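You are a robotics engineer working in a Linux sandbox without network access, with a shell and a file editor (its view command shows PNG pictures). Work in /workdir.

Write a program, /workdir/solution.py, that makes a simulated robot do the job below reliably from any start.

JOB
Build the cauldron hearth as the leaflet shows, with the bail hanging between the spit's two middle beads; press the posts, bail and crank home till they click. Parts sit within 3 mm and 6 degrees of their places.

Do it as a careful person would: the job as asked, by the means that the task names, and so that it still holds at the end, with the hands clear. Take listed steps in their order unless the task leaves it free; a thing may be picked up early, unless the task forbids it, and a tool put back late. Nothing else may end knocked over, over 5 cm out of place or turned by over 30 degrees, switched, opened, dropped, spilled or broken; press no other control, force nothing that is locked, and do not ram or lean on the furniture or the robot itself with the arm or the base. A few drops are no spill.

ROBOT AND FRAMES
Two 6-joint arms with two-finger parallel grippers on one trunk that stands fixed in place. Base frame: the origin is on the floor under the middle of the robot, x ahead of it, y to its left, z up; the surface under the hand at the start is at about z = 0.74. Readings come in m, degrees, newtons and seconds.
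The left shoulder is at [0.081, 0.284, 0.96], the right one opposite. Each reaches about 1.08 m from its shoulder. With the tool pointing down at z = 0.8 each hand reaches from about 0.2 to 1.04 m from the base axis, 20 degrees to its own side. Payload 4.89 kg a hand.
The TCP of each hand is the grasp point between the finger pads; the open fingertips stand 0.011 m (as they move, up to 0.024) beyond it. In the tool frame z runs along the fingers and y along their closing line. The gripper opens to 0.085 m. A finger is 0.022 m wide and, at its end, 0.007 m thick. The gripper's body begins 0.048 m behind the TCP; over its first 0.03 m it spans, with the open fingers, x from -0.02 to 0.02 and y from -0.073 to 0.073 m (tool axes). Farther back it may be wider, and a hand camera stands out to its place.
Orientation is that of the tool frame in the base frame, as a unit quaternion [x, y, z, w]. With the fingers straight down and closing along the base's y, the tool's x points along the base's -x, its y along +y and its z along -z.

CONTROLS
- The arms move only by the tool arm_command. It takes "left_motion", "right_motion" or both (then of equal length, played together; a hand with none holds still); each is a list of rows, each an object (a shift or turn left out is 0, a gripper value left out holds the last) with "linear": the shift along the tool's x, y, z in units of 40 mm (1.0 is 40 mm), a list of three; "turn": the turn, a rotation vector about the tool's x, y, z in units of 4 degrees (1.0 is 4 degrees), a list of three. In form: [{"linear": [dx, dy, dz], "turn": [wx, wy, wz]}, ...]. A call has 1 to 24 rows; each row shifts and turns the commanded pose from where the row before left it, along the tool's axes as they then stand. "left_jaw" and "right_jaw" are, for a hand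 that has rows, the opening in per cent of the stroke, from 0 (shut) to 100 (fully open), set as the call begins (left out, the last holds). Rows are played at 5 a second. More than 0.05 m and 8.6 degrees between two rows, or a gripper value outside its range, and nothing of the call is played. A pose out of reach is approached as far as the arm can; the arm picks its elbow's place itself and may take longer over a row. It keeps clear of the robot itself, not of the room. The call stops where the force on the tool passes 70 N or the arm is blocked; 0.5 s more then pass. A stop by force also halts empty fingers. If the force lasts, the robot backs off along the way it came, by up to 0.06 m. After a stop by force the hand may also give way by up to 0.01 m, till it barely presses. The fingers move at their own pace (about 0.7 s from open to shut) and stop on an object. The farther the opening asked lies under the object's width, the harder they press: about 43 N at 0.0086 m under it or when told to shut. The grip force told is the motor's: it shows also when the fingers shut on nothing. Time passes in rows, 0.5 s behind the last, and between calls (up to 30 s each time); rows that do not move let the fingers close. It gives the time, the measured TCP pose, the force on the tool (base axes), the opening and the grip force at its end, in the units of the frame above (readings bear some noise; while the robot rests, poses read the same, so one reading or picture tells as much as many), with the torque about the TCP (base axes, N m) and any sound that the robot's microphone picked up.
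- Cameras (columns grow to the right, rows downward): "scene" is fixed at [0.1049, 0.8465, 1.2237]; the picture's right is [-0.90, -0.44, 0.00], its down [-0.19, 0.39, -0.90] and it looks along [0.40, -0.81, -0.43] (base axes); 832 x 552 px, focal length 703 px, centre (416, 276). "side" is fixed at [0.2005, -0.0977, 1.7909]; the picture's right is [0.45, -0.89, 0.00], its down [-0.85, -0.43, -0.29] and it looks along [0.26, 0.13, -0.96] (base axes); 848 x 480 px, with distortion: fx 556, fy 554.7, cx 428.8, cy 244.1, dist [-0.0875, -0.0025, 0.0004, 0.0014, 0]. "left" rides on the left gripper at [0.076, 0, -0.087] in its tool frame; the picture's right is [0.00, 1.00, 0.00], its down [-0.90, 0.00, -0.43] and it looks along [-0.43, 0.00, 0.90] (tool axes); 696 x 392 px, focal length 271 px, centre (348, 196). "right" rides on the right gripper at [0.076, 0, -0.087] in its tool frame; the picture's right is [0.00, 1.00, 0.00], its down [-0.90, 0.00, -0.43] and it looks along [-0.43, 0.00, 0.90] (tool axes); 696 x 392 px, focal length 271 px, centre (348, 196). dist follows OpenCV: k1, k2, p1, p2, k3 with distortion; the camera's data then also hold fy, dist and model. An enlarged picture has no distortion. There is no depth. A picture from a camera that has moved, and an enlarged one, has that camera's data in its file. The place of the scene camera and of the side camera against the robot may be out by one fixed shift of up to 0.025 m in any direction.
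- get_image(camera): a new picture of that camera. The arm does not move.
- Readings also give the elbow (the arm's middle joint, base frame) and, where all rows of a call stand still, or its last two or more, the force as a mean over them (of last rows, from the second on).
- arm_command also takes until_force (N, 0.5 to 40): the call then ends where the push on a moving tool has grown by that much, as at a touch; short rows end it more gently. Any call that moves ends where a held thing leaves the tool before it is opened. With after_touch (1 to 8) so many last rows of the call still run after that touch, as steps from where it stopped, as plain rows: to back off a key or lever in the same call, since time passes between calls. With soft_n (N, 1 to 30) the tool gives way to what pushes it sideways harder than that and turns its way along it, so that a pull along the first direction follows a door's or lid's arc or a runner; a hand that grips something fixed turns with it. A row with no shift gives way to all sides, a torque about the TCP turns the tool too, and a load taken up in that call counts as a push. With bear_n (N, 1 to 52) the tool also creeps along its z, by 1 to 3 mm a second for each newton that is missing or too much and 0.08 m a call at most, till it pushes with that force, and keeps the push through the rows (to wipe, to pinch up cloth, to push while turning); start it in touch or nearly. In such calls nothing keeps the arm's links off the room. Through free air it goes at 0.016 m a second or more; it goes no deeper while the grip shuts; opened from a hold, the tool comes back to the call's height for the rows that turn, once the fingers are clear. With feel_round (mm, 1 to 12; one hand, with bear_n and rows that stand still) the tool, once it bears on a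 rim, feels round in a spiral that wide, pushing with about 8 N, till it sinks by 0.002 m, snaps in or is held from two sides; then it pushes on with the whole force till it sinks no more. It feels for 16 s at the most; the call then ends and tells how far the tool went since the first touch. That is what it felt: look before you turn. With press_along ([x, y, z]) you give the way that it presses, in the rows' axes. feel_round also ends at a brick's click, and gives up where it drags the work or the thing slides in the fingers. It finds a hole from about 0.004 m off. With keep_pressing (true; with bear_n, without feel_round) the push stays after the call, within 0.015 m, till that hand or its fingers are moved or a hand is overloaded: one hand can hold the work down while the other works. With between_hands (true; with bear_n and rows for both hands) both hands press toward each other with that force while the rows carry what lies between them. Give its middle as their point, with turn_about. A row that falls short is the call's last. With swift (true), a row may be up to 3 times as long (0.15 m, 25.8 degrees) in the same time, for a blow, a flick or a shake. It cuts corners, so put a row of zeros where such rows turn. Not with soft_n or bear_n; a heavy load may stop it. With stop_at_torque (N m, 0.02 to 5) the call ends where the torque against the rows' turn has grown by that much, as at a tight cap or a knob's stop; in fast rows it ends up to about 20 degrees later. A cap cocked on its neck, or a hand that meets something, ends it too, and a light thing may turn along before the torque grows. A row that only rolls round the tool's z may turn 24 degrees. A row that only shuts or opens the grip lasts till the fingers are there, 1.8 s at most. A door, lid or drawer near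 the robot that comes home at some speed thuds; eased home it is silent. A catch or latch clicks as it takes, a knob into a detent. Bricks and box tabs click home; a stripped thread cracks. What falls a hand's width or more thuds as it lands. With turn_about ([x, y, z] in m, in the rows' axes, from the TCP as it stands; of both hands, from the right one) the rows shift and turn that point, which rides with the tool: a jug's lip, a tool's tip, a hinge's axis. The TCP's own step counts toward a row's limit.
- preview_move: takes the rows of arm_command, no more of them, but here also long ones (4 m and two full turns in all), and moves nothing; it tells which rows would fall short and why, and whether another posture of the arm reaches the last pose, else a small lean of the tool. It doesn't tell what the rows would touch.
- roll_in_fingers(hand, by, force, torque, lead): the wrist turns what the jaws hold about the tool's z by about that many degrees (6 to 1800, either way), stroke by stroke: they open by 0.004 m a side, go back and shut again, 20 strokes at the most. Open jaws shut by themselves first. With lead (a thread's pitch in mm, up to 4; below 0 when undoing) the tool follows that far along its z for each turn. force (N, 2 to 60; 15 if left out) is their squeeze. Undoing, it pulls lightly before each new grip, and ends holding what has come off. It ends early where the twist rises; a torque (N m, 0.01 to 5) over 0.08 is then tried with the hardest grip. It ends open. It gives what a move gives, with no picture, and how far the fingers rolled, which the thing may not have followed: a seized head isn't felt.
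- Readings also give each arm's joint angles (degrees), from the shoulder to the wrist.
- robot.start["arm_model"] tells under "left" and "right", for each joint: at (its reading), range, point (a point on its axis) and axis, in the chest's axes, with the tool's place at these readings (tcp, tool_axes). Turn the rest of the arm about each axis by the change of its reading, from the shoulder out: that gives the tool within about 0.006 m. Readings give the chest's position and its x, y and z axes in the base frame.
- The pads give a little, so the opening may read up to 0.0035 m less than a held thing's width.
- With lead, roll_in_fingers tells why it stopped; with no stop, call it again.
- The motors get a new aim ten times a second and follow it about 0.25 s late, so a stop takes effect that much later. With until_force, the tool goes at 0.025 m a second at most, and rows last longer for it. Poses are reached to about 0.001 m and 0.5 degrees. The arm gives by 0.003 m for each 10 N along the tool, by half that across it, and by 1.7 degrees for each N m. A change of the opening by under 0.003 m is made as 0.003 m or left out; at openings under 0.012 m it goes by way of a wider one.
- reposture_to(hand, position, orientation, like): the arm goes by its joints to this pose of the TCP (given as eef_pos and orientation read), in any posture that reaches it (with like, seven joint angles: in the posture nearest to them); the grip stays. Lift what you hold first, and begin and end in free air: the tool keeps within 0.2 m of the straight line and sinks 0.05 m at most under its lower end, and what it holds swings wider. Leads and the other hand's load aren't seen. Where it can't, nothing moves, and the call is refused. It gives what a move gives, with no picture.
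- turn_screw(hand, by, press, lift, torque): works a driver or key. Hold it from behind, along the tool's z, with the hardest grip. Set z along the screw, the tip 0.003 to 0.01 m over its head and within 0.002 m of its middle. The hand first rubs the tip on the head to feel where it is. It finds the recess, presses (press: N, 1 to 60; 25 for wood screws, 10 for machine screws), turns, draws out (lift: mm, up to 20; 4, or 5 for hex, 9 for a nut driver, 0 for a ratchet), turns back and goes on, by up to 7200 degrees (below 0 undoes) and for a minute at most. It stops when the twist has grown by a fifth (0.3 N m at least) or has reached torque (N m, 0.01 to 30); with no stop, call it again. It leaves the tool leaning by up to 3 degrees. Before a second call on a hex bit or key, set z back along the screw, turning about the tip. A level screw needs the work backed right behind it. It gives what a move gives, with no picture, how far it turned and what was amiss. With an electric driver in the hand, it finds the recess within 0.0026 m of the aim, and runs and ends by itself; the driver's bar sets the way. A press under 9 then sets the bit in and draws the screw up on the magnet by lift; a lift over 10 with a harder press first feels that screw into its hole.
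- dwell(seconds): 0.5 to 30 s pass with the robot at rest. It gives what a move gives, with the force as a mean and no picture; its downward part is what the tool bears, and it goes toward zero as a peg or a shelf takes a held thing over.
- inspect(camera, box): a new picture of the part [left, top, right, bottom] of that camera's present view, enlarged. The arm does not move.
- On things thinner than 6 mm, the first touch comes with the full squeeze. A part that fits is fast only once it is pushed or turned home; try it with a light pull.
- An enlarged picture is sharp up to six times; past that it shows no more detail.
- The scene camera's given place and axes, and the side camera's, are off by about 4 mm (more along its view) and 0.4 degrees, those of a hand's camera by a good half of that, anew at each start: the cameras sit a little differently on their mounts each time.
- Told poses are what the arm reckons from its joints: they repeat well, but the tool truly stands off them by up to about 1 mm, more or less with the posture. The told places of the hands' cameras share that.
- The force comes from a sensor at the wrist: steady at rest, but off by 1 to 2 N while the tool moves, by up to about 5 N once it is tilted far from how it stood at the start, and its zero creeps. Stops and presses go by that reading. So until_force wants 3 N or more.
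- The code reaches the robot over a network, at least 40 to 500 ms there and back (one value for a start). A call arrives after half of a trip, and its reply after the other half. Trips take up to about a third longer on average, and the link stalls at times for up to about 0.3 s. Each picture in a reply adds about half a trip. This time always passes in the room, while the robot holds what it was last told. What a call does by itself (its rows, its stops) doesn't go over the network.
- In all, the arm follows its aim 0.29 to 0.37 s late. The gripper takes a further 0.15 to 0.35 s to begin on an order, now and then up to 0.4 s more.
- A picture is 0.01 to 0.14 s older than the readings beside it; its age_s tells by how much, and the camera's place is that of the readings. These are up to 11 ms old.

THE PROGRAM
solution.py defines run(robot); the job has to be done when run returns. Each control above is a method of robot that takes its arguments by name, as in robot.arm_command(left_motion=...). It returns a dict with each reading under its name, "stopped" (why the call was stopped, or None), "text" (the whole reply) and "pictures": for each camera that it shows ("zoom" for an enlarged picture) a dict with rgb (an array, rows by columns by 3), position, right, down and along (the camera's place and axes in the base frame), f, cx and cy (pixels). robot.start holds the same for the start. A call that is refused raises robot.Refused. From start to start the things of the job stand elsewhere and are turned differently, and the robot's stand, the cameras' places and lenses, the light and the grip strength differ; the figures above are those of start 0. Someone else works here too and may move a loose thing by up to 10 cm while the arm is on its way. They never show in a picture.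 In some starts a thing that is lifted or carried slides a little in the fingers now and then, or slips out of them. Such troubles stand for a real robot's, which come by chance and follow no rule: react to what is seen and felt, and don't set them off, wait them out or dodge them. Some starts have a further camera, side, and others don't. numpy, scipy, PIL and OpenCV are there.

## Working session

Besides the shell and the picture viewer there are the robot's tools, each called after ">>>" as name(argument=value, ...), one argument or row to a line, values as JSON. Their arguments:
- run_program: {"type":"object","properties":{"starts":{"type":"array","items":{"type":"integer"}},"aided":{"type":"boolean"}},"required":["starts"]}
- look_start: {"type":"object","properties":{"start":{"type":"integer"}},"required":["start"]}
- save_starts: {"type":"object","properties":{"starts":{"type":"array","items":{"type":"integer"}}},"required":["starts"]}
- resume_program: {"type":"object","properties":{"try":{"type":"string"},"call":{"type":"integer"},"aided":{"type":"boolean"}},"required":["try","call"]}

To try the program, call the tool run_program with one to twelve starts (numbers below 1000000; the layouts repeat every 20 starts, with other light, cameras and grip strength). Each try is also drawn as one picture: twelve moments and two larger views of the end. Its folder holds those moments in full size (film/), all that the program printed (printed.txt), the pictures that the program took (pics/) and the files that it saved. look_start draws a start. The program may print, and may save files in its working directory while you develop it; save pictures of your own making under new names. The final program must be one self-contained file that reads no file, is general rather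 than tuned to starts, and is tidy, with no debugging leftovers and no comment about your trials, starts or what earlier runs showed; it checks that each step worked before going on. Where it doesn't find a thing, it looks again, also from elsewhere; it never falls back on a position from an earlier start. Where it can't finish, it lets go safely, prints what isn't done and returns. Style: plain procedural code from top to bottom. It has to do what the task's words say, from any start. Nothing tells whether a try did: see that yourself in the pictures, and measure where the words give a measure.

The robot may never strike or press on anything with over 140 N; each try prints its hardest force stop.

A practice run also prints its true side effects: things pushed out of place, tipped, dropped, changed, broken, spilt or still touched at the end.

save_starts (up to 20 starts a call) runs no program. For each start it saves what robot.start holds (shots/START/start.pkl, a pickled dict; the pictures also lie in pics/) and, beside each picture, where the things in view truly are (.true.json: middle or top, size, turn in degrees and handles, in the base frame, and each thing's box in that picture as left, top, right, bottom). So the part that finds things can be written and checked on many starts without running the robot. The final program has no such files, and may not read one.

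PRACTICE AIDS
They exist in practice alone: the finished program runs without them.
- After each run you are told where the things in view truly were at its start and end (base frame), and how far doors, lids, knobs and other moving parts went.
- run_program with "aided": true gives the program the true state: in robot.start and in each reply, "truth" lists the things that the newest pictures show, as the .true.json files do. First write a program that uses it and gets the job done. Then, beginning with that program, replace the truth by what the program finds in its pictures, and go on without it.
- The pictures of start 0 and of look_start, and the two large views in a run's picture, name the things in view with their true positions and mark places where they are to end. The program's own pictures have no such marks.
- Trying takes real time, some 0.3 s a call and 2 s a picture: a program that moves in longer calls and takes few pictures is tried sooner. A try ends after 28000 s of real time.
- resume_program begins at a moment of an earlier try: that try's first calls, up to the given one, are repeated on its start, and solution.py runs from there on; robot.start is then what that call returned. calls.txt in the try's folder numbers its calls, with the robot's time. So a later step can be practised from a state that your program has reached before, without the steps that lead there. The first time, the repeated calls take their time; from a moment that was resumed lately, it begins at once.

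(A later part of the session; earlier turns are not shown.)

>>> run_program(
  starts=[132,133,134,135,136,137,138,139,140,141,142,143],
)

```text
start 132: the program ran to its end; ended at 1440 s after 769 calls; force stops 0; side effects: none; picture: runs/038_start132/film.png
truly, at the start (base frame, m): hearth base middle [0.595, -0.024, 0.757], turned -96.0 degrees; fire light middle [0.484, 0.174, 0.762], turned 74.0 degrees; hearth stone middle [0.516, 0.316, 0.753], turned -86.0 degrees; hearth stone middle [0.664, 0.156, 0.753], turned 7.0 degrees; hearth stone middle [0.502, 0.242, 0.753], turned -38.0 degrees; hearth stone middle [0.629, 0.103, 0.753], turned -118.0 degrees; hearth stone middle [0.559, 0.315, 0.753], turned -4.0 degrees; small pumpkin middle [0.596, 0.205, 0.758], turned 36.0 degrees; small pumpkin middle [0.737, 0.276, 0.758], turned 36.0 degrees; toy broom middle [0.693, 0.192, 0.792], turned -96.0 degrees; headstone middle [0.699, 0.256, 0.771], turned -96.0 degrees; lugged cauldron middle [0.56, -0.195, 0.769], turned 122.0 degrees; potion plug middle [0.457, -0.315, 0.77], turned 21.0 degrees; beaded spit middle [0.459, -0.022, 0.762], turned 174.0 degrees; big spit gear middle [0.639, -0.347, 0.751], turned -161.0 degrees; little spit gear middle [0.461, -0.378, 0.749], turned -17.0 degrees
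truly, at the end (base frame, m): hearth base middle [0.596, -0.025, 0.757], turned -97.0 degrees; fire light middle [0.596, -0.025, 0.773], turned 110.0 degrees; hearth stone middle [0.603, -0.06, 0.769], turned 140.0 degrees; hearth stone middle [0.611, 0.008, 0.769], turned -78.0 degrees; hearth stone middle [0.57, 0.0, 0.769], turned -20.0 degrees; hearth stone middle [0.632, -0.029, 0.769], turned -157.0 degrees; hearth stone middle [0.565, -0.043, 0.769], turned 39.0 degrees; small pumpkin middle [0.559, 0.056, 0.774], turned 29.0 degrees; small pumpkin middle [0.541, -0.095, 0.774], turned -39.0 degrees; toy broom middle [0.651, 0.045, 0.808], turned -111.0 degrees; headstone middle [0.636, -0.102, 0.777], turned -97.0 degrees; lugged cauldron middle [0.597, -0.024, 0.828], turned 174.0 degrees; potion plug middle [0.598, -0.024, 0.84], turned 84.0 degrees; beaded spit middle [0.595, -0.036, 0.894], turned 173.0 degrees; big spit gear middle [0.587, -0.104, 0.893], turned -6.0 degrees; little spit gear middle [0.586, -0.115, 0.893], turned -6.0 degrees
The hearth is built.

start 133: the program ran to its end; ended at 1739 s after 857 calls; force stops 0; side effects: none; picture: runs/038_start133/film.png
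truly, at the start (base frame, m): hearth base middle [0.43, -0.007, 0.757], turned -90.0 degrees; fire light middle [0.33, 0.283, 0.762], turned 86.0 degrees; hearth stone middle [0.252, 0.347, 0.753], turned -70.0 degrees; hearth stone middle [0.243, 0.122, 0.753], turned 164.0 degrees; hearth stone middle [0.256, 0.207, 0.753], turned 164.0 degrees; hearth stone middle [0.44, 0.176, 0.753], turned 160.0 degrees; hearth stone middle [0.265, 0.28, 0.753], turned 132.0 degrees; small pumpkin middle [0.452, 0.325, 0.758], turned 5.0 degrees; small pumpkin middle [0.391, 0.306, 0.758], turned -60.0 degrees; toy broom middle [0.505, 0.218, 0.792], turned -90.0 degrees; headstone middle [0.505, 0.283, 0.771], turned -90.0 degrees; lugged cauldron middle [0.374, -0.19, 0.769], turned 165.0 degrees; potion plug middle [0.402, -0.403, 0.764], turned -35.0 degrees; beaded spit middle [0.295, -0.019, 0.762], turned 180.0 degrees; big spit gear middle [0.401, -0.329, 0.751], turned 157.0 degrees; little spit gear middle [0.244, -0.076, 0.751], turned -70.0 degrees
truly, at the end (base frame, m): hearth base middle [0.429, -0.001, 0.757], turned -89.0 degrees; fire light middle [0.429, -0.002, 0.773], turned 122.0 degrees; hearth stone middle [0.441, -0.035, 0.769], turned 0.0 degrees; hearth stone middle [0.44, 0.032, 0.769], turned 85.0 degrees; hearth stone middle [0.4, 0.019, 0.769], turned -152.0 degrees; hearth stone middle [0.465, -0.001, 0.769], turned 131.0 degrees; hearth stone middle [0.4, -0.023, 0.769], turned 168.0 degrees; small pumpkin middle [0.384, -0.078, 0.774], turned -36.0 degrees; small pumpkin middle [0.382, 0.074, 0.774], turned -98.0 degrees; toy broom middle [0.475, 0.075, 0.808], turned -111.0 degrees; headstone middle [0.478, -0.073, 0.777], turned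 91.0 degrees; lugged cauldron middle [0.43, 0.0, 0.828], turned -179.0 degrees; potion plug middle [0.43, 0.0, 0.84], turned 30.0 degrees; beaded spit middle [0.43, -0.012, 0.894], turned 14.0 degrees; big spit gear middle [0.431, -0.082, 0.893], turned -179.0 degrees; little spit gear middle [0.431, -0.092, 0.893], turned 1.0 degrees
Trying again, as the big gear is not where it was.
The hearth is built.

start 134: the program ran to its end; ended at 1484 s after 777 calls; force stops 0; side effects: none; picture: runs/038_start134/film.png
truly, at the start (base frame, m): hearth base middle [0.442, 0.017, 0.757], turned -91.0 degrees; fire light middle [0.281, 0.335, 0.762], turned 0.0 degrees; hearth stone middle [0.27, 0.243, 0.753], turned 175.0 degrees; hearth stone middle [0.393, 0.351, 0.753], turned 153.0 degrees; hearth stone middle [0.606, 0.256, 0.753], turned 69.0 degrees; hearth stone middle [0.266, 0.207, 0.753], turned 10.0 degrees; hearth stone middle [0.264, 0.417, 0.747], turned -59.0 degrees; small pumpkin middle [0.439, 0.372, 0.758], turned 10.0 degrees; small pumpkin middle [0.416, 0.198, 0.758], turned 40.0 degrees; toy broom middle [0.521, 0.241, 0.792], turned -91.0 degrees; headstone middle [0.522, 0.306, 0.771], turned -91.0 degrees; lugged cauldron middle [0.395, -0.166, 0.769], turned -59.0 degrees; potion plug middle [0.319, -0.249, 0.77], turned -80.0 degrees; beaded spit middle [0.307, 0.008, 0.762], turned 179.0 degrees; big spit gear middle [0.279, -0.188, 0.751], turned -158.0 degrees; little spit gear middle [0.441, -0.251, 0.751], turned 71.0 degrees
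truly, at the end (base frame, m): hearth base middle [0.443, 0.018, 0.757], turned -91.0 degrees; fire light middle [0.443, 0.018, 0.773], turned 29.0 degrees; hearth stone middle [0.415, 0.04, 0.769], turned -144.0 degrees; hearth stone middle [0.413, -0.003, 0.769], turned -159.0 degrees; hearth stone middle [0.479, 0.017, 0.769], turned 120.0 degrees; hearth stone middle [0.455, 0.051, 0.769], turned -38.0 degrees; hearth stone middle [0.453, -0.016, 0.769], turned 81.0 degrees; small pumpkin middle [0.395, -0.057, 0.774], turned -43.0 degrees; small pumpkin middle [0.399, 0.095, 0.774], turned 22.0 degrees; toy broom middle [0.491, 0.092, 0.808], turned -110.0 degrees; headstone middle [0.489, -0.056, 0.777], turned -92.0 degrees; lugged cauldron middle [0.443, 0.018, 0.828], turned -1.0 degrees; potion plug middle [0.443, 0.018, 0.84], turned -31.0 degrees; beaded spit middle [0.442, 0.006, 0.894], turned -1.0 degrees; big spit gear middle [0.441, -0.063, 0.893], turned 180.0 degrees; little spit gear middle [0.441, -0.074, 0.893], turned 179.0 degrees
The hearth is built.

start 135: the program ran to its end; ended at 1992 s after 1009 calls; force stops 0; side effects: none; picture: runs/038_start135/film.png
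truly, at the start (base frame, m): hearth base middle [0.52, -0.014, 0.757], turned -88.0 degrees; fire light middle [0.394, 0.175, 0.762], turned 118.0 degrees; hearth stone middle [0.626, 0.258, 0.753], turned -178.0 degrees; hearth stone middle [0.524, 0.177, 0.753], turned -131.0 degrees; hearth stone middle [0.494, 0.342, 0.753], turned 91.0 degrees; hearth stone middle [0.511, 0.121, 0.753], turned 134.0 degrees; hearth stone middle [0.384, 0.115, 0.753], turned 133.0 degrees; small pumpkin middle [0.354, 0.318, 0.758], turned 122.0 degrees; small pumpkin middle [0.538, 0.226, 0.758], turned 160.0 degrees; toy broom middle [0.587, 0.214, 0.792], turned -88.0 degrees; headstone middle [0.585, 0.278, 0.771], turned -88.0 degrees; lugged cauldron middle [0.466, -0.188, 0.769], turned 120.0 degrees; potion plug middle [0.342, -0.116, 0.77], turned -95.0 degrees; beaded spit middle [0.386, -0.031, 0.762], turned -178.0 degrees; big spit gear middle [0.41, -0.309, 0.751], turned -94.0 degrees; little spit gear middle [0.387, -0.188, 0.751], turned -101.0 degrees
truly, at the end (base frame, m): hearth base middle [0.521, -0.01, 0.757], turned -87.0 degrees; fire light middle [0.521, -0.011, 0.773], turned 170.0 degrees; hearth stone middle [0.493, -0.033, 0.769], turned -139.0 degrees; hearth stone middle [0.531, 0.025, 0.769], turned -73.0 degrees; hearth stone middle [0.534, -0.044, 0.769], turned -46.0 degrees; hearth stone middle [0.557, -0.009, 0.769], turned 173.0 degrees; hearth stone middle [0.491, 0.009, 0.769], turned 75.0 degrees; small pumpkin middle [0.479, -0.089, 0.774], turned 78.0 degrees; small pumpkin middle [0.472, 0.063, 0.774], turned 106.0 degrees; toy broom middle [0.564, 0.067, 0.808], turned -91.0 degrees; headstone middle [0.572, -0.08, 0.777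], turned -87.0 degrees; lugged cauldron middle [0.521, -0.009, 0.828], turned -177.0 degrees; potion plug middle [0.521, -0.009, 0.84], turned -28.0 degrees; beaded spit middle [0.521, -0.022, 0.894], turned 176.0 degrees; big spit gear middle [0.525, -0.091, 0.893], turned 3.0 degrees; little spit gear middle [0.525, -0.101, 0.893], turned 3.0 degrees
Trying again, as the crank is not on the spit.
Trying again, as the crank is not on the spit.
Trying again, as there is no grip for the crank.
Trying again, as the crank has slipped out.
Trying again, as the crank is not on the spit.
Stopped, as there is no grip for the crank. Not done: crank.

start 136: the program ran to its end; ended at 3675 s after 1484 calls; force stops 0; side effects: none; picture: runs/038_start136/film.png
truly, at the start (base frame, m): hearth base middle [0.43, 0.143, 0.757], turned -90.0 degrees; fire light middle [0.339, 0.494, 0.762], turned 65.0 degrees; hearth stone middle [0.304, 0.373, 0.753], turned 26.0 degrees; hearth stone middle [0.554, 0.412, 0.753], turned 68.0 degrees; hearth stone middle [0.248, 0.249, 0.753], turned -111.0 degrees; hearth stone middle [0.46, 0.469, 0.753], turned -113.0 degrees; hearth stone middle [0.243, 0.365, 0.753], turned -108.0 degrees; small pumpkin middle [0.43, 0.333, 0.758], turned 55.0 degrees; small pumpkin middle [0.357, 0.32, 0.758], turned 116.0 degrees; toy broom middle [0.505, 0.368, 0.792], turned -90.0 degrees; headstone middle [0.505, 0.433, 0.771], turned -90.0 degrees; lugged cauldron middle [0.354, -0.018, 0.769], turned 72.0 degrees; potion plug middle [0.399, -0.2, 0.77], turned -8.0 degrees; beaded spit middle [0.295, 0.131, 0.762], turned 180.0 degrees; big spit gear middle [0.527, 0.099, 0.751], turned -95.0 degrees; little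 spit gear middle [0.348, -0.101, 0.751], turned 171.0 degrees
truly, at the end (base frame, m): hearth base middle [0.433, 0.146, 0.757], turned -91.0 degrees; fire light middle [0.432, 0.147, 0.773], turned -30.0 degrees; hearth stone middle [0.444, 0.181, 0.769], turned -35.0 degrees; hearth stone middle [0.403, 0.126, 0.769], turned 121.0 degrees; hearth stone middle [0.469, 0.146, 0.769], turned 176.0 degrees; hearth stone middle [0.443, 0.112, 0.769], turned 63.0 degrees; hearth stone middle [0.404, 0.168, 0.769], turned -154.0 degrees; small pumpkin middle [0.386, 0.071, 0.774], turned 17.0 degrees; small pumpkin middle [0.388, 0.223, 0.774], turned 103.0 degrees; toy broom middle [0.48, 0.222, 0.808], turned -109.0 degrees; headstone middle [0.48, 0.074, 0.777], turned -91.0 degrees; lugged cauldron middle [0.433, 0.146, 0.828], turned -1.0 degrees; potion plug middle [0.433, 0.146, 0.84], turned -34.0 degrees; beaded spit middle [0.433, 0.134, 0.894], turned 173.0 degrees; big spit gear middle [0.431, 0.066, 0.893], turned 0.0 degrees; little spit gear middle [0.431, 0.055, 0.893], turned 1.0 degrees
Trying again, as the crank is not on the spit.
Trying again, as the crank cannot be gripped.
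Trying again, as the crank cannot be gripped.
Trying again, as the crank cannot be gripped.
Trying again, as the crank cannot be gripped.
Stopped, as the crank cannot be gripped. Not done: crank.

start 137: the program ran to its end; ended at 1807 s after 966 calls; force stops 0; side effects: none; picture: runs/038_start137/film.png
truly, at the start (base frame, m): hearth base middle [0.588, 0.087, 0.757], turned -89.0 degrees; fire light middle [0.459, 0.331, 0.762], turned 88.0 degrees; hearth stone middle [0.409, 0.387, 0.753], turned -6.0 degrees; hearth stone middle [0.555, 0.463, 0.747], turned 132.0 degrees; hearth stone middle [0.386, 0.466, 0.747], turned 121.0 degrees; hearth stone middle [0.401, 0.22, 0.753], turned 50.0 degrees; hearth stone middle [0.56, 0.224, 0.753], turned -138.0 degrees; small pumpkin middle [0.506, 0.354, 0.758], turned 167.0 degrees; small pumpkin middle [0.559, 0.402, 0.758], turned 62.0 degrees; toy broom middle [0.659, 0.314, 0.792], turned -89.0 degrees; headstone middle [0.658, 0.379, 0.771], turned -89.0 degrees; lugged cauldron middle [0.561, -0.088, 0.769], turned 1.0 degrees; potion plug middle [0.566, -0.283, 0.768], turned -58.0 degrees; beaded spit middle [0.453, 0.073, 0.762], turned -179.0 degrees; big spit gear middle [0.488, -0.215, 0.751], turned -39.0 degrees; little spit gear middle [0.484, -0.067, 0.751], turned -114.0 degrees
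truly, at the end (base frame, m): hearth base middle [0.589, 0.087, 0.757], turned -89.0 degrees; fire light middle [0.589, 0.087, 0.773], turned 102.0 degrees; hearth stone middle [0.56, 0.108, 0.769], turned -89.0 degrees; hearth stone middle [0.56, 0.065, 0.769], turned 104.0 degrees; hearth stone middle [0.601, 0.052, 0.769], turned 37.0 degrees; hearth stone middle [0.6, 0.121, 0.769], turned 127.0 degrees; hearth stone middle [0.625, 0.087, 0.769], turned -137.0 degrees; small pumpkin middle [0.542, 0.162, 0.774], turned 152.0 degrees; small pumpkin middle [0.544, 0.01, 0.774], turned 0.0 degrees; toy broom middle [0.635, 0.163, 0.808], turned -107.0 degrees; headstone middle [0.638, 0.015, 0.777], turned -90.0 degrees; lugged cauldron middle [0.589, 0.087, 0.828], turned 1.0 degrees; potion plug middle [0.59, 0.087, 0.84], turned -29.0 degrees; beaded spit middle [0.589, 0.076, 0.894], turned 91.0 degrees; big spit gear middle [0.59, 0.006, 0.893], turned -179.0 degrees; little spit gear middle [0.591, -0.004, 0.893], turned 2.0 degrees
Trying again, as the stone is not where it was.
Trying again, as the crank is not on the spit.
Trying again, as there is no grip for the crank.
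Trying again, as the crank is not on the spit.
The hearth is built.

start 138: the program ran to its end; ended at 1445 s after 782 calls; force stops 0; side effects: none; picture: runs/038_start138/film.png
truly, at the start (base frame, m): hearth base middle [0.634, -0.032, 0.757], turned -87.0 degrees; fire light middle [0.555, 0.244, 0.762], turned -130.0 degrees; hearth stone middle [0.429, 0.263, 0.753], turned 119.0 degrees; hearth stone middle [0.626, 0.184, 0.753], turned -68.0 degrees; hearth stone middle [0.516, 0.154, 0.753], turned 176.0 degrees; hearth stone middle [0.731, 0.322, 0.753], turned 176.0 degrees; hearth stone middle [0.752, 0.251, 0.753], turned -67.0 degrees; small pumpkin middle [0.436, 0.193, 0.758], turned 96.0 degrees; small pumpkin middle [0.516, 0.302, 0.758], turned 174.0 degrees; toy broom middle [0.695, 0.197, 0.792], turned -87.0 degrees; headstone middle [0.691, 0.262, 0.771], turned -87.0 degrees; lugged cauldron middle [0.544, -0.231, 0.769], turned -55.0 degrees; potion plug middle [0.814, -0.292, 0.77], turned -168.0 degrees; beaded spit middle [0.5, -0.052, 0.762], turned -177.0 degrees; big spit gear middle [0.434, -0.041, 0.749], turned 53.0 degrees; little spit gear middle [0.645, -0.301, 0.751], turned -13.0 degrees
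truly, at the end (base frame, m): hearth base middle [0.633, -0.031, 0.757], turned -87.0 degrees; fire light middle [0.633, -0.031, 0.773], turned -100.0 degrees; hearth stone middle [0.605, -0.054, 0.769], turned 6.0 degrees; hearth stone middle [0.668, -0.03, 0.769], turned -77.0 degrees; hearth stone middle [0.642, 0.003, 0.769], turned 67.0 degrees; hearth stone middle [0.646, -0.065, 0.769], turned 177.0 degrees; hearth stone middle [0.603, -0.012, 0.769], turned -86.0 degrees; small pumpkin middle [0.583, 0.042, 0.774], turned 146.0 degrees; small pumpkin middle [0.591, -0.11, 0.774], turned 135.0 degrees; toy broom middle [0.675, 0.047, 0.808], turned -83.0 degrees; headstone middle [0.685, -0.101, 0.777], turned -87.0 degrees; lugged cauldron middle [0.633, -0.031, 0.828], turned 3.0 degrees; potion plug middle [0.632, -0.031, 0.84], turned -83.0 degrees; beaded spit middle [0.633, -0.042, 0.894], turned 177.0 degrees; big spit gear middle [0.637, -0.112, 0.893], turned -177.0 degrees; little spit gear middle [0.638, -0.122, 0.893], turned -177.0 degrees
The hearth is built.

start 139: the program ran to its end; ended at 1537 s after 802 calls; force stops 0; side effects: none; picture: runs/038_start139/film.png
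truly, at the start (base frame, m): hearth base middle [0.668, 0.038, 0.757], turned -92.0 degrees; fire light middle [0.682, 0.196, 0.762], turned 80.0 degrees; hearth stone middle [0.84, 0.316, 0.753], turned -90.0 degrees; hearth stone middle [0.486, 0.175, 0.753], turned 160.0 degrees; hearth stone middle [0.496, 0.228, 0.753], turned 85.0 degrees; hearth stone middle [0.58, 0.343, 0.753], turned 78.0 degrees; hearth stone middle [0.548, 0.387, 0.753], turned 10.0 degrees; small pumpkin middle [0.668, 0.405, 0.756], turned 118.0 degrees; small pumpkin middle [0.64, 0.354, 0.758], turned -3.0 degrees; toy broom middle [0.749, 0.261, 0.792], turned -92.0 degrees; headstone middle [0.751, 0.326, 0.771], turned -92.0 degrees; lugged cauldron middle [0.575, -0.141, 0.769], turned 141.0 degrees; potion plug middle [0.634, -0.333, 0.768], turned -14.0 degrees; beaded spit middle [0.533, 0.03, 0.762], turned 178.0 degrees; big spit gear middle [0.712, -0.283, 0.751], turned -24.0 degrees; little spit gear middle [0.773, -0.215, 0.751], turned -119.0 degrees
truly, at the end (base frame, m): hearth base middle [0.67, 0.042, 0.757], turned -92.0 degrees; fire light middle [0.67, 0.042, 0.773], turned 122.0 degrees; hearth stone middle [0.64, 0.021, 0.769], turned -11.0 degrees; hearth stone middle [0.706, 0.041, 0.769], turned 173.0 degrees; hearth stone middle [0.682, 0.076, 0.769], turned 152.0 degrees; hearth stone middle [0.642, 0.064, 0.769], turned -16.0 degrees; hearth stone middle [0.68, 0.007, 0.769], turned -27.0 degrees; small pumpkin middle [0.622, -0.033, 0.774], turned 76.0 degrees; small pumpkin middle [0.626, 0.119, 0.774], turned -13.0 degrees; toy broom middle [0.718, 0.116, 0.808], turned -112.0 degrees; headstone middle [0.716, -0.031, 0.777], turned -92.0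 degrees; lugged cauldron middle [0.67, 0.043, 0.828], turned 178.0 degrees; potion plug middle [0.67, 0.043, 0.84], turned 29.0 degrees; beaded spit middle [0.67, 0.031, 0.894], turned 177.0 degrees; big spit gear middle [0.667, -0.038, 0.893], turned 179.0 degrees; little spit gear middle [0.667, -0.049, 0.893], turned -1.0 degrees
Trying again, as the stone is not where it was.
The hearth is built.

start 140: the program ran to its end; ended at 2161 s after 886 calls; force stops 0; side effects: none; picture: runs/038_start140/film.png
truly, at the start (base frame, m): hearth base middle [0.484, 0.038, 0.757], turned -88.0 degrees; fire light middle [0.488, 0.403, 0.762], turned 132.0 degrees; hearth stone middle [0.292, 0.185, 0.753], turned -89.0 degrees; hearth stone middle [0.366, 0.327, 0.753], turned 49.0 degrees; hearth stone middle [0.306, 0.344, 0.753], turned -4.0 degrees; hearth stone middle [0.434, 0.346, 0.753], turned 168.0 degrees; hearth stone middle [0.38, 0.215, 0.753], turned -162.0 degrees; small pumpkin middle [0.308, 0.388, 0.758], turned -127.0 degrees; small pumpkin middle [0.281, 0.233, 0.756], turned 43.0 degrees; toy broom middle [0.552, 0.265, 0.792], turned -88.0 degrees; headstone middle [0.55, 0.33, 0.771], turned -88.0 degrees; lugged cauldron middle [0.459, -0.138, 0.769], turned 2.0 degrees; potion plug middle [0.545, -0.296, 0.77], turned 156.0 degrees; beaded spit middle [0.349, 0.022, 0.762], turned -178.0 degrees; big spit gear middle [0.296, -0.225, 0.75], turned -141.0 degrees; little spit gear middle [0.3, -0.31, 0.749], turned -63.0 degrees
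truly, at the end (base frame, m): hearth base middle [0.484, 0.033, 0.757], turned -89.0 degrees; fire light middle [0.484, 0.034, 0.773], turned 124.0 degrees; hearth stone middle [0.494, 0.068, 0.769], turned -166.0 degrees; hearth stone middle [0.454, 0.054, 0.769], turned 60.0 degrees; hearth stone middle [0.496, -0.001, 0.769], turned 176.0 degrees; hearth stone middle [0.454, 0.012, 0.769], turned -146.0 degrees; hearth stone middle [0.52, 0.034, 0.769], turned -161.0 degrees; small pumpkin middle [0.439, -0.044, 0.774], turned -35.0 degrees; small pumpkin middle [0.437, 0.108, 0.774], turned 153.0 degrees; toy broom middle [0.528, 0.109, 0.808], turned -100.0 degrees; headstone middle [0.532, -0.038, 0.777], turned -89.0 degrees; lugged cauldron middle [0.385, -0.048, 0.775], turned -157.0 degrees; potion plug middle [0.392, -0.058, 0.771], turned 31.0 degrees; beaded spit middle [0.434, -0.217, 0.752], turned -164.0 degrees; big spit gear middle [0.295, -0.225, 0.75], turned -141.0 degrees; little spit gear middle [0.3, -0.31, 0.749], turned -62.0 degrees
Trying again, as the right hand was stopped: stopped in row 5 (right hand): the held thing left the tool; the commanded pose is now the measured one.
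Trying again, as the right hand was stopped: stopped in row 13 (right hand): the held thing left the tool; the commanded pose is now the measured one.
Trying again, as the spit is not to be made out in the fingers.
Trying again, as the spit is not to be made out in the fingers.
Trying again, as not to be seen: full cauldron.
Trying again, as not to be seen: full cauldron.
Stopped, as not to be seen: full cauldron. Not done: spit with the cauldron, big gear, little gear, crank.

start 141: the program ran to its end; ended at 1329 s after 675 calls; force stops 0; side effects: none; picture: runs/038_start141/film.png
truly, at the start (base frame, m): hearth base middle [0.482, -0.022, 0.757], turned -88.0 degrees; fire light middle [0.605, 0.288, 0.762], turned -104.0 degrees; hearth stone middle [0.308, 0.312, 0.753], turned 152.0 degrees; hearth stone middle [0.52, 0.249, 0.753], turned 85.0 degrees; hearth stone middle [0.589, 0.238, 0.753], turned -179.0 degrees; hearth stone middle [0.346, 0.173, 0.753], turned 165.0 degrees; hearth stone middle [0.634, 0.221, 0.753], turned -163.0 degrees; small pumpkin middle [0.364, 0.113, 0.758], turned -10.0 degrees; small pumpkin middle [0.464, 0.134, 0.758], turned 56.0 degrees; toy broom middle [0.55, 0.206, 0.792], turned -88.0 degrees; headstone middle [0.548, 0.271, 0.771], turned -88.0 degrees; lugged cauldron middle [0.458, -0.197, 0.769], turned 2.0 degrees; potion plug middle [0.373, -0.262, 0.77], turned 62.0 degrees; beaded spit middle [0.348, -0.038, 0.762], turned -178.0 degrees; big spit gear middle [0.31, -0.182, 0.751], turned 178.0 degrees; little spit gear middle [0.471, -0.373, 0.751], turned -6.0 degrees
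truly, at the end (base frame, m): hearth base middle [0.483, -0.022, 0.757], turned -88.0 degrees; fire light middle [0.483, -0.021, 0.773], turned -130.0 degrees; hearth stone middle [0.495, -0.056, 0.769], turned -5.0 degrees; hearth stone middle [0.493, 0.013, 0.769], turned 4.0 degrees; hearth stone middle [0.453, -0.001, 0.769], turned 159.0 degrees; hearth stone middle [0.519, -0.021, 0.769], turned 166.0 degrees; hearth stone middle [0.454, -0.044, 0.769], turned -90.0 degrees; small pumpkin middle [0.439, -0.099, 0.774], turned -26.0 degrees; small pumpkin middle [0.434, 0.053, 0.774], turned 50.0 degrees; toy broom middle [0.526, 0.056, 0.808], turned -104.0 degrees; headstone middle [0.533, -0.092, 0.777], turned -88.0 degrees; lugged cauldron middle [0.35, -0.322, 0.769], turned -2.0 degrees; potion plug middle [0.351, -0.322, 0.782], turned 89.0 degrees; beaded spit middle [0.324, -0.383, 0.768], turned 160.0 degrees; big spit gear middle [0.31, -0.182, 0.751], turned 178.0 degrees; little spit gear middle [0.471, -0.373, 0.751], turned -6.0 degrees
Trying again, as the right hand was stopped: stopped in row 11 (right hand): the held thing left the tool; the commanded pose is now the measured one.
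Trying again, as the spit is not to be made out in the fingers.
Trying again, as the spit is not to be made out in the fingers.
Trying again, as the right hand does not get to its place.
Trying again, as the right hand does not get to its place.
Stopped, as the spit is not where it was. Not done: spit with the cauldron, big gear, little gear, crank.

start 142: the program ran to its end; ended at 3389 s after 1491 calls; force stops 0; side effects: none; picture: runs/038_start142/film.png
truly, at the start (base frame, m): hearth base middle [0.608, 0.067, 0.757], turned -93.0 degrees; fire light middle [0.552, 0.231, 0.762], turned -93.0 degrees; hearth stone middle [0.616, 0.218, 0.753], turned 76.0 degrees; hearth stone middle [0.443, 0.463, 0.747], turned 88.0 degrees; hearth stone middle [0.426, 0.314, 0.751], turned -66.0 degrees; hearth stone middle [0.749, 0.356, 0.753], turned 160.0 degrees; hearth stone middle [0.796, 0.334, 0.753], turned -116.0 degrees; small pumpkin middle [0.571, 0.338, 0.758], turned 23.0 degrees; small pumpkin middle [0.382, 0.266, 0.752], turned 125.0 degrees; toy broom middle [0.695, 0.288, 0.792], turned -93.0 degrees; headstone middle [0.698, 0.353, 0.771], turned -93.0 degrees; lugged cauldron middle [0.569, -0.106, 0.769], turned -3.0 degrees; potion plug middle [0.706, -0.26, 0.77], turned 132.0 degrees; beaded spit middle [0.473, 0.063, 0.762], turned 177.0 degrees; big spit gear middle [0.402, -0.034, 0.749], turned 66.0 degrees; little spit gear middle [0.509, 0.072, 0.751], turned 47.0 degrees
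truly, at the end (base frame, m): hearth base middle [0.609, 0.065, 0.757], turned -94.0 degrees; fire light middle [0.609, 0.065, 0.773], turned -69.0 degrees; hearth stone middle [0.645, 0.063, 0.769], turned 41.0 degrees; hearth stone middle [0.618, 0.03, 0.769], turned -62.0 degrees; hearth stone middle [0.582, 0.088, 0.769], turned 17.0 degrees; hearth stone middle [0.622, 0.099, 0.769], turned -144.0 degrees; hearth stone middle [0.578, 0.046, 0.769], turned 4.0 degrees; small pumpkin middle [0.568, 0.144, 0.774], turned -9.0 degrees; small pumpkin middle [0.559, -0.008, 0.774], turned 88.0 degrees; toy broom middle [0.66, 0.138, 0.808], turned -117.0 degrees; headstone middle [0.652, -0.01, 0.777], turned -93.0 degrees; lugged cauldron middle [0.609, 0.066, 0.828], turned -3.0 degrees; potion plug middle [0.609, 0.066, 0.84], turned -32.0 degrees; beaded spit middle [0.608, 0.054, 0.894], turned 176.0 degrees; big spit gear middle [0.604, -0.015, 0.893], turned 177.0 degrees; little spit gear middle [0.603, -0.026, 0.894], turned -3.0 degrees
Trying again, as the right hand was stopped: stopped in row 13 (right hand): the held thing left the tool; the commanded pose is now the measured one.
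Trying again, as the bail is not where it was.
Trying again, as the right hand was stopped: stopped in row 13 (right hand): the held thing left the tool; the commanded pose is now the measured one.
Trying again, as the right hand was stopped: stopped in row 23 (right hand): the held thing left the tool; the commanded pose is now the measured one.
Trying again, as the crank is not on the spit.
Trying again, as the right hand was stopped: stopped in row 14 (right hand): the held thing left the tool; the commanded pose is now the measured one.
Trying again, as the crank is not on the spit.
Trying again, as the crank cannot be gripped.
Stopped, as the crank cannot be gripped. Not done: crank.

start 143: the program ran to its end; ended at 2029 s after 952 calls; force stops 0; side effects: none; picture: runs/038_start143/film.png
truly, at the start (base frame, m): hearth base middle [0.603, -0.16, 0.757], turned -90.0 degrees; fire light middle [0.534, 0.107, 0.762], turned -158.0 degrees; hearth stone middle [0.492, 0.169, 0.753], turned 143.0 degrees; hearth stone middle [0.624, -0.022, 0.753], turned 162.0 degrees; hearth stone middle [0.385, 0.179, 0.747], turned -172.0 degrees; hearth stone middle [0.731, 0.203, 0.752], turned -100.0 degrees; hearth stone middle [0.425, 0.055, 0.753], turned -29.0 degrees; small pumpkin middle [0.599, 0.164, 0.758], turned -170.0 degrees; small pumpkin middle [0.671, 0.205, 0.757], turned -119.0 degrees; toy broom middle [0.68, 0.065, 0.792], turned -90.0 degrees; headstone middle [0.68, 0.13, 0.771], turned -90.0 degrees; lugged cauldron middle [0.562, -0.322, 0.769], turned 90.0 degrees; potion plug middle [0.424, -0.249, 0.77], turned 179.0 degrees; beaded spit middle [0.468, -0.171, 0.762], turned 180.0 degrees; big spit gear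 middle [0.548, -0.522, 0.75], turned 94.0 degrees; little spit gear middle [0.435, -0.501, 0.751], turned 173.0 degrees
truly, at the end (base frame, m): hearth base middle [0.603, -0.157, 0.757], turned -90.0 degrees; fire light middle [0.604, -0.157, 0.773], turned -121.0 degrees; hearth stone middle [0.574, -0.136, 0.769], turned 79.0 degrees; hearth stone middle [0.639, -0.157, 0.769], turned 161.0 degrees; hearth stone middle [0.574, -0.178, 0.769], turned 65.0 degrees; hearth stone middle [0.614, -0.192, 0.769], turned 122.0 degrees; hearth stone middle [0.614, -0.123, 0.769], turned 40.0 degrees; small pumpkin middle [0.558, -0.081, 0.774], turned 172.0 degrees; small pumpkin middle [0.557, -0.233, 0.774], turned 172.0 degrees; toy broom middle [0.649, -0.082, 0.808], turned -101.0 degrees; headstone middle [0.651, -0.23, 0.777], turned -90.0 degrees; lugged cauldron middle [0.603, -0.155, 0.828], turned 179.0 degrees; potion plug middle [0.603, -0.156, 0.84], turned -87.0 degrees; beaded spit middle [0.603, -0.168, 0.894], turned 2.0 degrees; big spit gear middle [0.602, -0.238, 0.893], turned 180.0 degrees; little spit gear middle [0.602, -0.248, 0.893], turned 180.0 degrees
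Trying again, as the right hand was stopped: stopped in row 3 (right hand): the held thing left the tool; the commanded pose is now the measured one.
Trying again, as the right hand was stopped: stopped in row 22 (right hand): the held thing left the tool; the commanded pose is now the measured one.
Trying again, as the right hand was stopped: stopped in row 17 (right hand): the held thing left the tool; the commanded pose is now the measured one.
The hearth is built.
```

```bash
cd /workdir/runs; ls 038_start141 | head; wc -l 038_start141/calls.txt; head -5 038_start141/calls.txt | cut -c1-250; grep -n "left the tool" 038_start14*/calls.txt | cut -c1-260; grep -l "left the tool" */log.txt | wc -l; grep -h "left the tool" 03[0-4]*/log.txt | head -3 | cut -c1-200
```

```text
calls.txt
film
film.png
pics
printed.txt
solution.py
675 038_start141/calls.txt
1 0.3 s inspect
2 2.6 s inspect
3 7.5 s arm_command
4 11.3 s arm_command
5 13.7 s arm_command
26
[1405s c764]    STOP stopped in row 7 (left hand): the held thing left the tool; the commanded pose is now the measured one
[1405s c764] TROUBLE the left hand was stopped: stopped in row 7 (left hand): the held thing left the tool; the commanded pose is now the measured one ['attempt', 'hang', 'take', 'grip', 'carry', 'swe
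[1436s c760]    STOP stopped in row 4 (right hand): the held thing left the tool; the commanded pose is now the measured one
```

View /workdir/runs/038_start141/film.png

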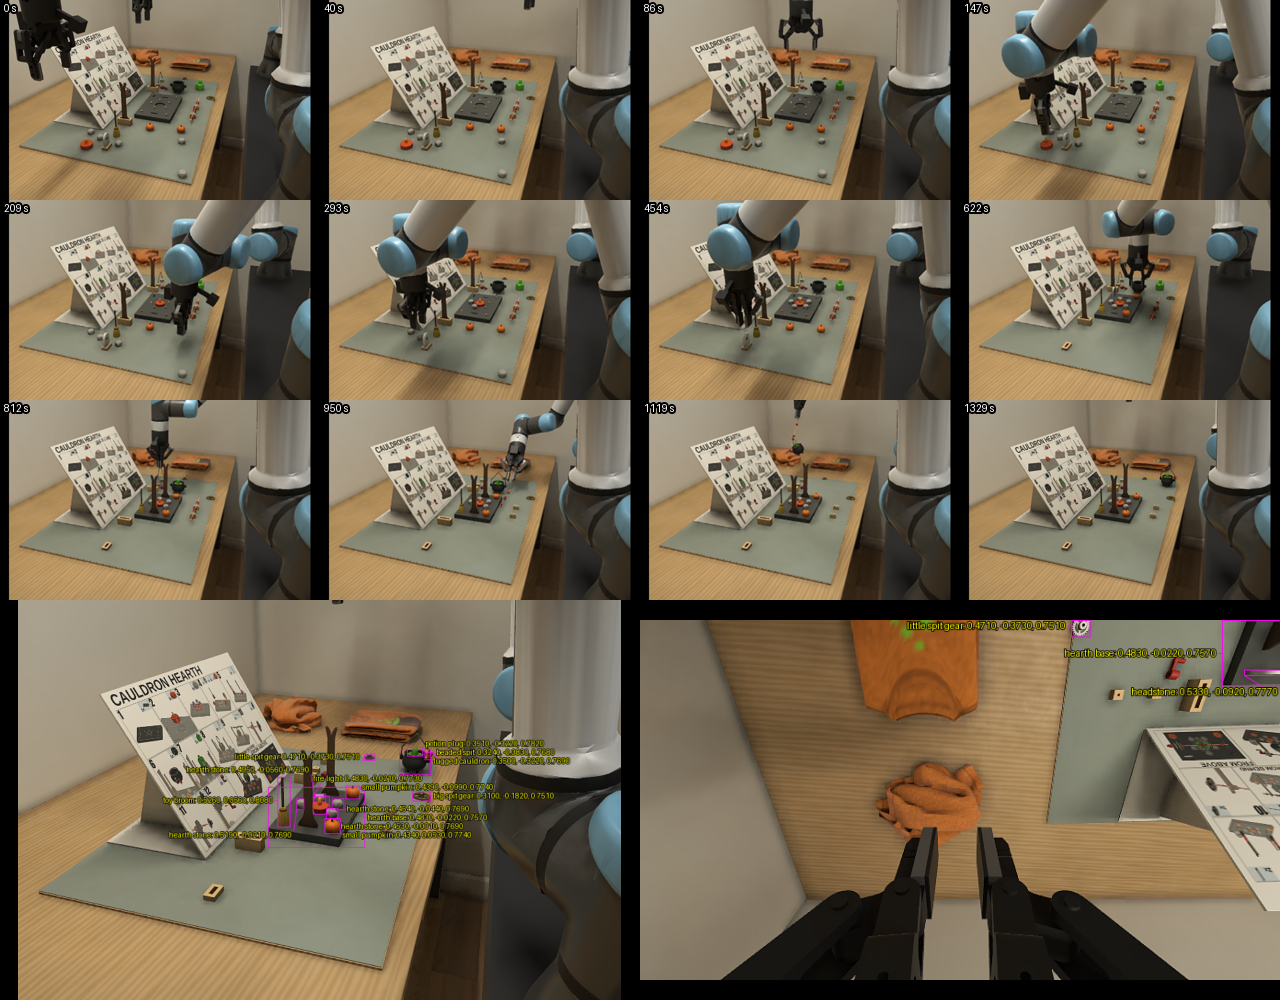

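```bash
cd /workdir/runs; ls 038_start141/pics | wc -l; ls 038_start141/pics | tail -4; cat 038_start141/pics/$(ls 038_start141/pics | grep json | tail -1) | head -c 600; echo; cat ../dev/mont.py; awk '$1>440' 038_start141/calls.txt | awk '{printf "%s:%s%s ", $1, int($2), substr($4,1,1)}'
```

```text
394
723_zoom.json
723_zoom.png
725_zoom.json
725_zoom.png
{"position": [0.369, -0.4155, 0.933], "right": [0.9995, 0.0333, 0.0014], "down": [0.0326, -0.9844, 0.1728], "along": [0.0071, -0.1726, -0.9849], "f": 382.8, "cx": 458.7, "cy": 276.4, "age_s": 0.021}
import sys,pickle,cv2,numpy as np
d=sys.argv[1]; cols=int(sys.argv[2]); ims=[]
for n in sys.argv[3:]:
    try:
        im=pickle.load(open(f'{d}/{n}.pkl','rb'))['rgb'][::-1,::-1,::-1].copy()
    except FileNotFoundError:
        im=np.zeros((392,696,3),np.uint8)
    im=(255*(im/255.)**0.75).astype(np.uint8)
    cv2.putText(im,n,(5,20),0,0.6,(255,0,0),2); ims.append(im)
while len(ims)%cols: ims.append(np.zeros_like(ims[0]))
cv2.imwrite('/tmp/a.png',np.vstack([np.hstack(ims[i:i+cols]) for i in range(0,len(ims),cols)]))
441:806a 442:807a 443:809a 444:811a 445:817a 446:820a 447:820i 448:820i 449:824a 450:825i 451:825i 452:828a 453:829a 454:831a 455:833a 456:835a 457:837a 458:837i 459:837i 460:845a 461:846a 462:847a 463:849a 464:849i 465:850a 466:851i 467:853a 468:855a 469:857a 470:858a 471:859a 472:862a 473:865a 474:866a 475:867a 476:868a 477:869a 478:872a 479:876a 480:879a 481:879i 482:881a 483:881i 484:883a 485:884i 486:886a 487:886i 488:889a 489:889i 490:891a 491:891i 492:895a 493:897a 494:897i 495:899a 496:899i 497:902a 498:902i 499:904a 500:905i 501:907a 502:907i 503:909a 504:909i 505:913a 506:948a 507:949a 508:951a 509:951i 510:953a 511:953i 512:961a 513:963a 514:965a 515:966a 516:967a 517:969a 518:970a 519:972a 520:976a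 521:976i 522:976i 523:982a 524:984a 525:985a 526:987a 527:990a 528:990i 529:991i 530:994a 531:996a 532:997a 533:1000a 534:1002a 535:1002i 536:1002i 537:1007a 538:1013a 539:1014a 540:1016a 541:1017a 542:1018a 543:1018i 544:1019i 545:1025a 546:1027a 547:1027i 548:1027i 549:1034a 550:1036a 551:1036i 552:1036i 553:1042a 554:1043a 555:1044a 556:1046a 557:1052a 558:1058a 559:1061a 560:1063a 561:1063i 562:1066a 563:1066i 564:1068a 565:1068i 566:1071a 567:1071i 568:1073a 569:1073i 570:1075a 571:1076i 572:1079a 573:1082a 574:1082i 575:1084a 576:1084i 577:1086a 578:1087i 579:1089a 580:1089i 581:1092a 582:1092i 583:1094a 584:1094i 585:1098a 586:1118a 587:1124a 588:1129a 589:1129i 590:1130i 591:1135a 592:1137a 593:1137i 594:1137i 595:1144a 596:1146a 597:1146i 598:1147i 599:1152a 600:1154a 601:1155a 602:1157a 603:1163a 604:1164a 605:1165a 606:1166a 607:1167a 608:1168a 609:1170a 610:1171a 611:1173a 612:1175a 613:1176a 614:1177a 615:1178a 616:1179a 617:1180a 618:1181a 619:1183a 620:1187a 621:1191a 622:1193a 623:1194a 624:1200a 625:1202a 626:1202i 627:1205a 628:1205i 629:1207a 630:1207i 631:1210a 632:1210i 633:1212a 634:1212i 635:1215a 636:1215i 637:1218a 638:1221a 639:1221i 640:1223a 641:1223i 642:1225a 643:1226i 644:1228a 645:1228i 646:1230a 647:1231i 648:1233a 649:1233i 650:1236a 651:1271a 652:1271i 653:1273a 654:1273i 655:1287a 656:1288a 657:1289a 658:1291a 659:1293a 660:1295a 661:1296a 662:1298a 663:1299a 664:1301a 665:1302a 666:1302i 667:1304a 668:1304i 669:1317a 670:1318a 671:1319a 672:1321a 673:1323a 674:1327a 675:1329a 
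```

```bash
cd /workdir/dev; cat > m2.py <<'E'
import sys,glob,cv2,numpy as np
d='/workdir/runs/'+sys.argv[1]; cols=int(sys.argv[2])
calls=[l.split() for l in open(d+'/calls.txt')]
ins=[(int(c[0]),float(c[1])) for c in calls if c[3]=='inspect']
fs=sorted(glob.glob(d+'/pics/*_zoom.png'),key=lambda f:int(f.split('/')[-1].split('_')[0]))
n=min(len(ins),len(fs))
if len(ins)!=len(fs): print('mismatch',len(ins),len(fs))
m={c:(t,f) for (c,t),f in zip(ins[::-1],fs[::-1])}
ims=[]
for a in sys.argv[3:]:
    t,f=m[int(a)]
    im=cv2.resize(cv2.imread(f),(480,290),interpolation=cv2.INTER_AREA)
    im=(255*(im/255.)**0.8).astype(np.uint8)
    cv2.putText(im,f'{a} {t:.0f}s',(5,20),0,0.6,(255,0,0),2); ims.append(im)
while len(ims)%cols: ims.append(np.zeros_like(ims[0]))
cv2.imwrite('/tmp/a.png',np.vstack([np.hstack(ims[i:i+cols]) for i in range(0,len(ims),cols)]))
E
python3 m2.py 038_start141 3 464 466 509 511 521 522 528 529 535 536 543 544 547 548 551
```

```text
(no output)
```

View /tmp/a.png

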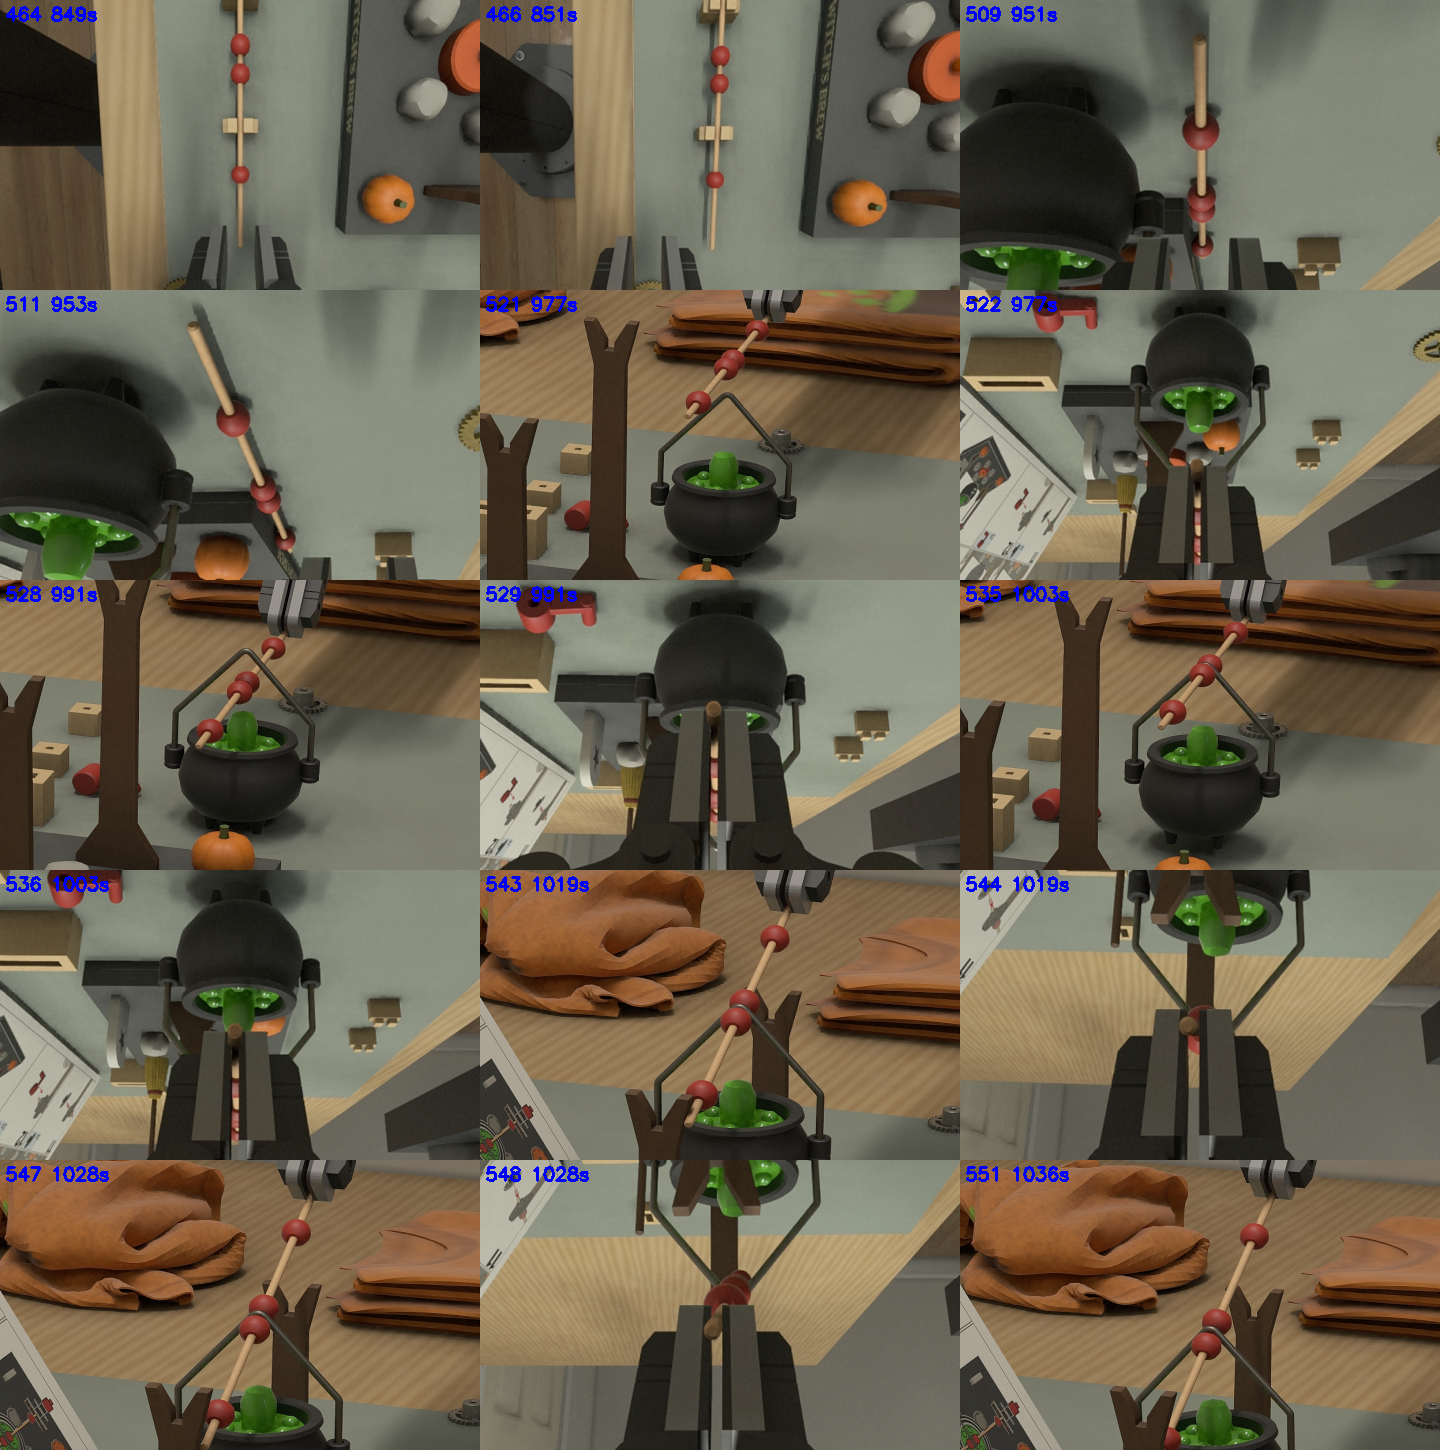

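```bash
cd /workdir/dev; cat > sc.py <<'E'
import sys,re
for r in sys.argv[1:]:
    c=[l.split() for l in open(f'/workdir/runs/{r}/calls.txt')]
    s=''.join(x[3][0] for x in c)
    out=[]
    for m in re.finditer(r'(ai){6}a?(ai){6}',s):
        k=m.start(); prev=[i+1 for i in range(k) if s[i]=='i'][-4:]
        out.append(f'scan@{k+1} prev{prev}')
    print(r,len(c),*out,sep='\n  ')
E
python3 sc.py 038_start135 038_start136 038_start137 038_start140 038_start142 038_start143
```

```text
038_start135
  1009
  scan@5 prev[1, 2]
  scan@728 prev[714, 715, 716, 718]
  scan@813 prev[800, 801, 802, 804]
  scan@843 prev[831, 833, 835, 837]
  scan@890 prev[865, 867, 871, 873]
  scan@980 prev[967, 968, 969, 971]
038_start136
  1484
  scan@5 prev[1, 2]
  scan@704 prev[692, 693, 694, 696]
  scan@849 prev[811, 813, 828, 830]
  scan@1006 prev[961, 963, 981, 983]
  scan@1163 prev[1120, 1122, 1143, 1145]
  scan@1320 prev[1279, 1281, 1296, 1298]
038_start137
  966
  scan@5 prev[1, 2]
  scan@216 prev[193, 195, 207, 209]
  scan@710 prev[695, 696, 697, 699]
  scan@740 prev[728, 730, 732, 734]
  scan@824 prev[809, 810, 811, 813]
  scan@937 prev[926, 927, 928, 929]
038_start140
  886
  scan@5 prev[1, 2]
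  scan@424 prev[400, 401, 405, 407]
  scan@524 prev[503, 504, 506, 508]
  scan@598 prev[580, 581, 586, 587]
  scan@641 prev[620, 622, 627, 628]
  scan@667 prev[659, 661, 663, 665]
  scan@693 prev[685, 687, 689, 691]
  scan@723 prev[711, 713, 715, 717]
  scan@749 prev[741, 743, 745, 747]
  scan@775 prev[767, 769, 771, 773]
  scan@805 prev[793, 795, 797, 799]
  scan@831 prev[823, 825, 827, 829]
  scan@857 prev[849, 851, 853, 855]
038_start142
  1491
  scan@5 prev[1, 2]
  scan@478 prev[457, 458, 460, 462]
  scan@589 prev[574, 575, 580, 582]
  scan@677 prev[655, 656, 661, 663]
  scan@931 prev[904, 906, 915, 917]
  scan@1022 prev[1010, 1011, 1012, 1014]
  scan@1099 prev[1053, 1055, 1076, 1078]
  scan@1176 prev[1162, 1163, 1164, 1166]
  scan@1339 prev[1296, 1298, 1313, 1315]
038_start143
  952
  scan@5 prev[1, 2]
  scan@452 prev[430, 431, 433, 435]
  scan@628 prev[592, 594, 612, 614]
  scan@774 prev[753, 754, 756, 758]
  scan@923 prev[913, 914, 915, 916]
```

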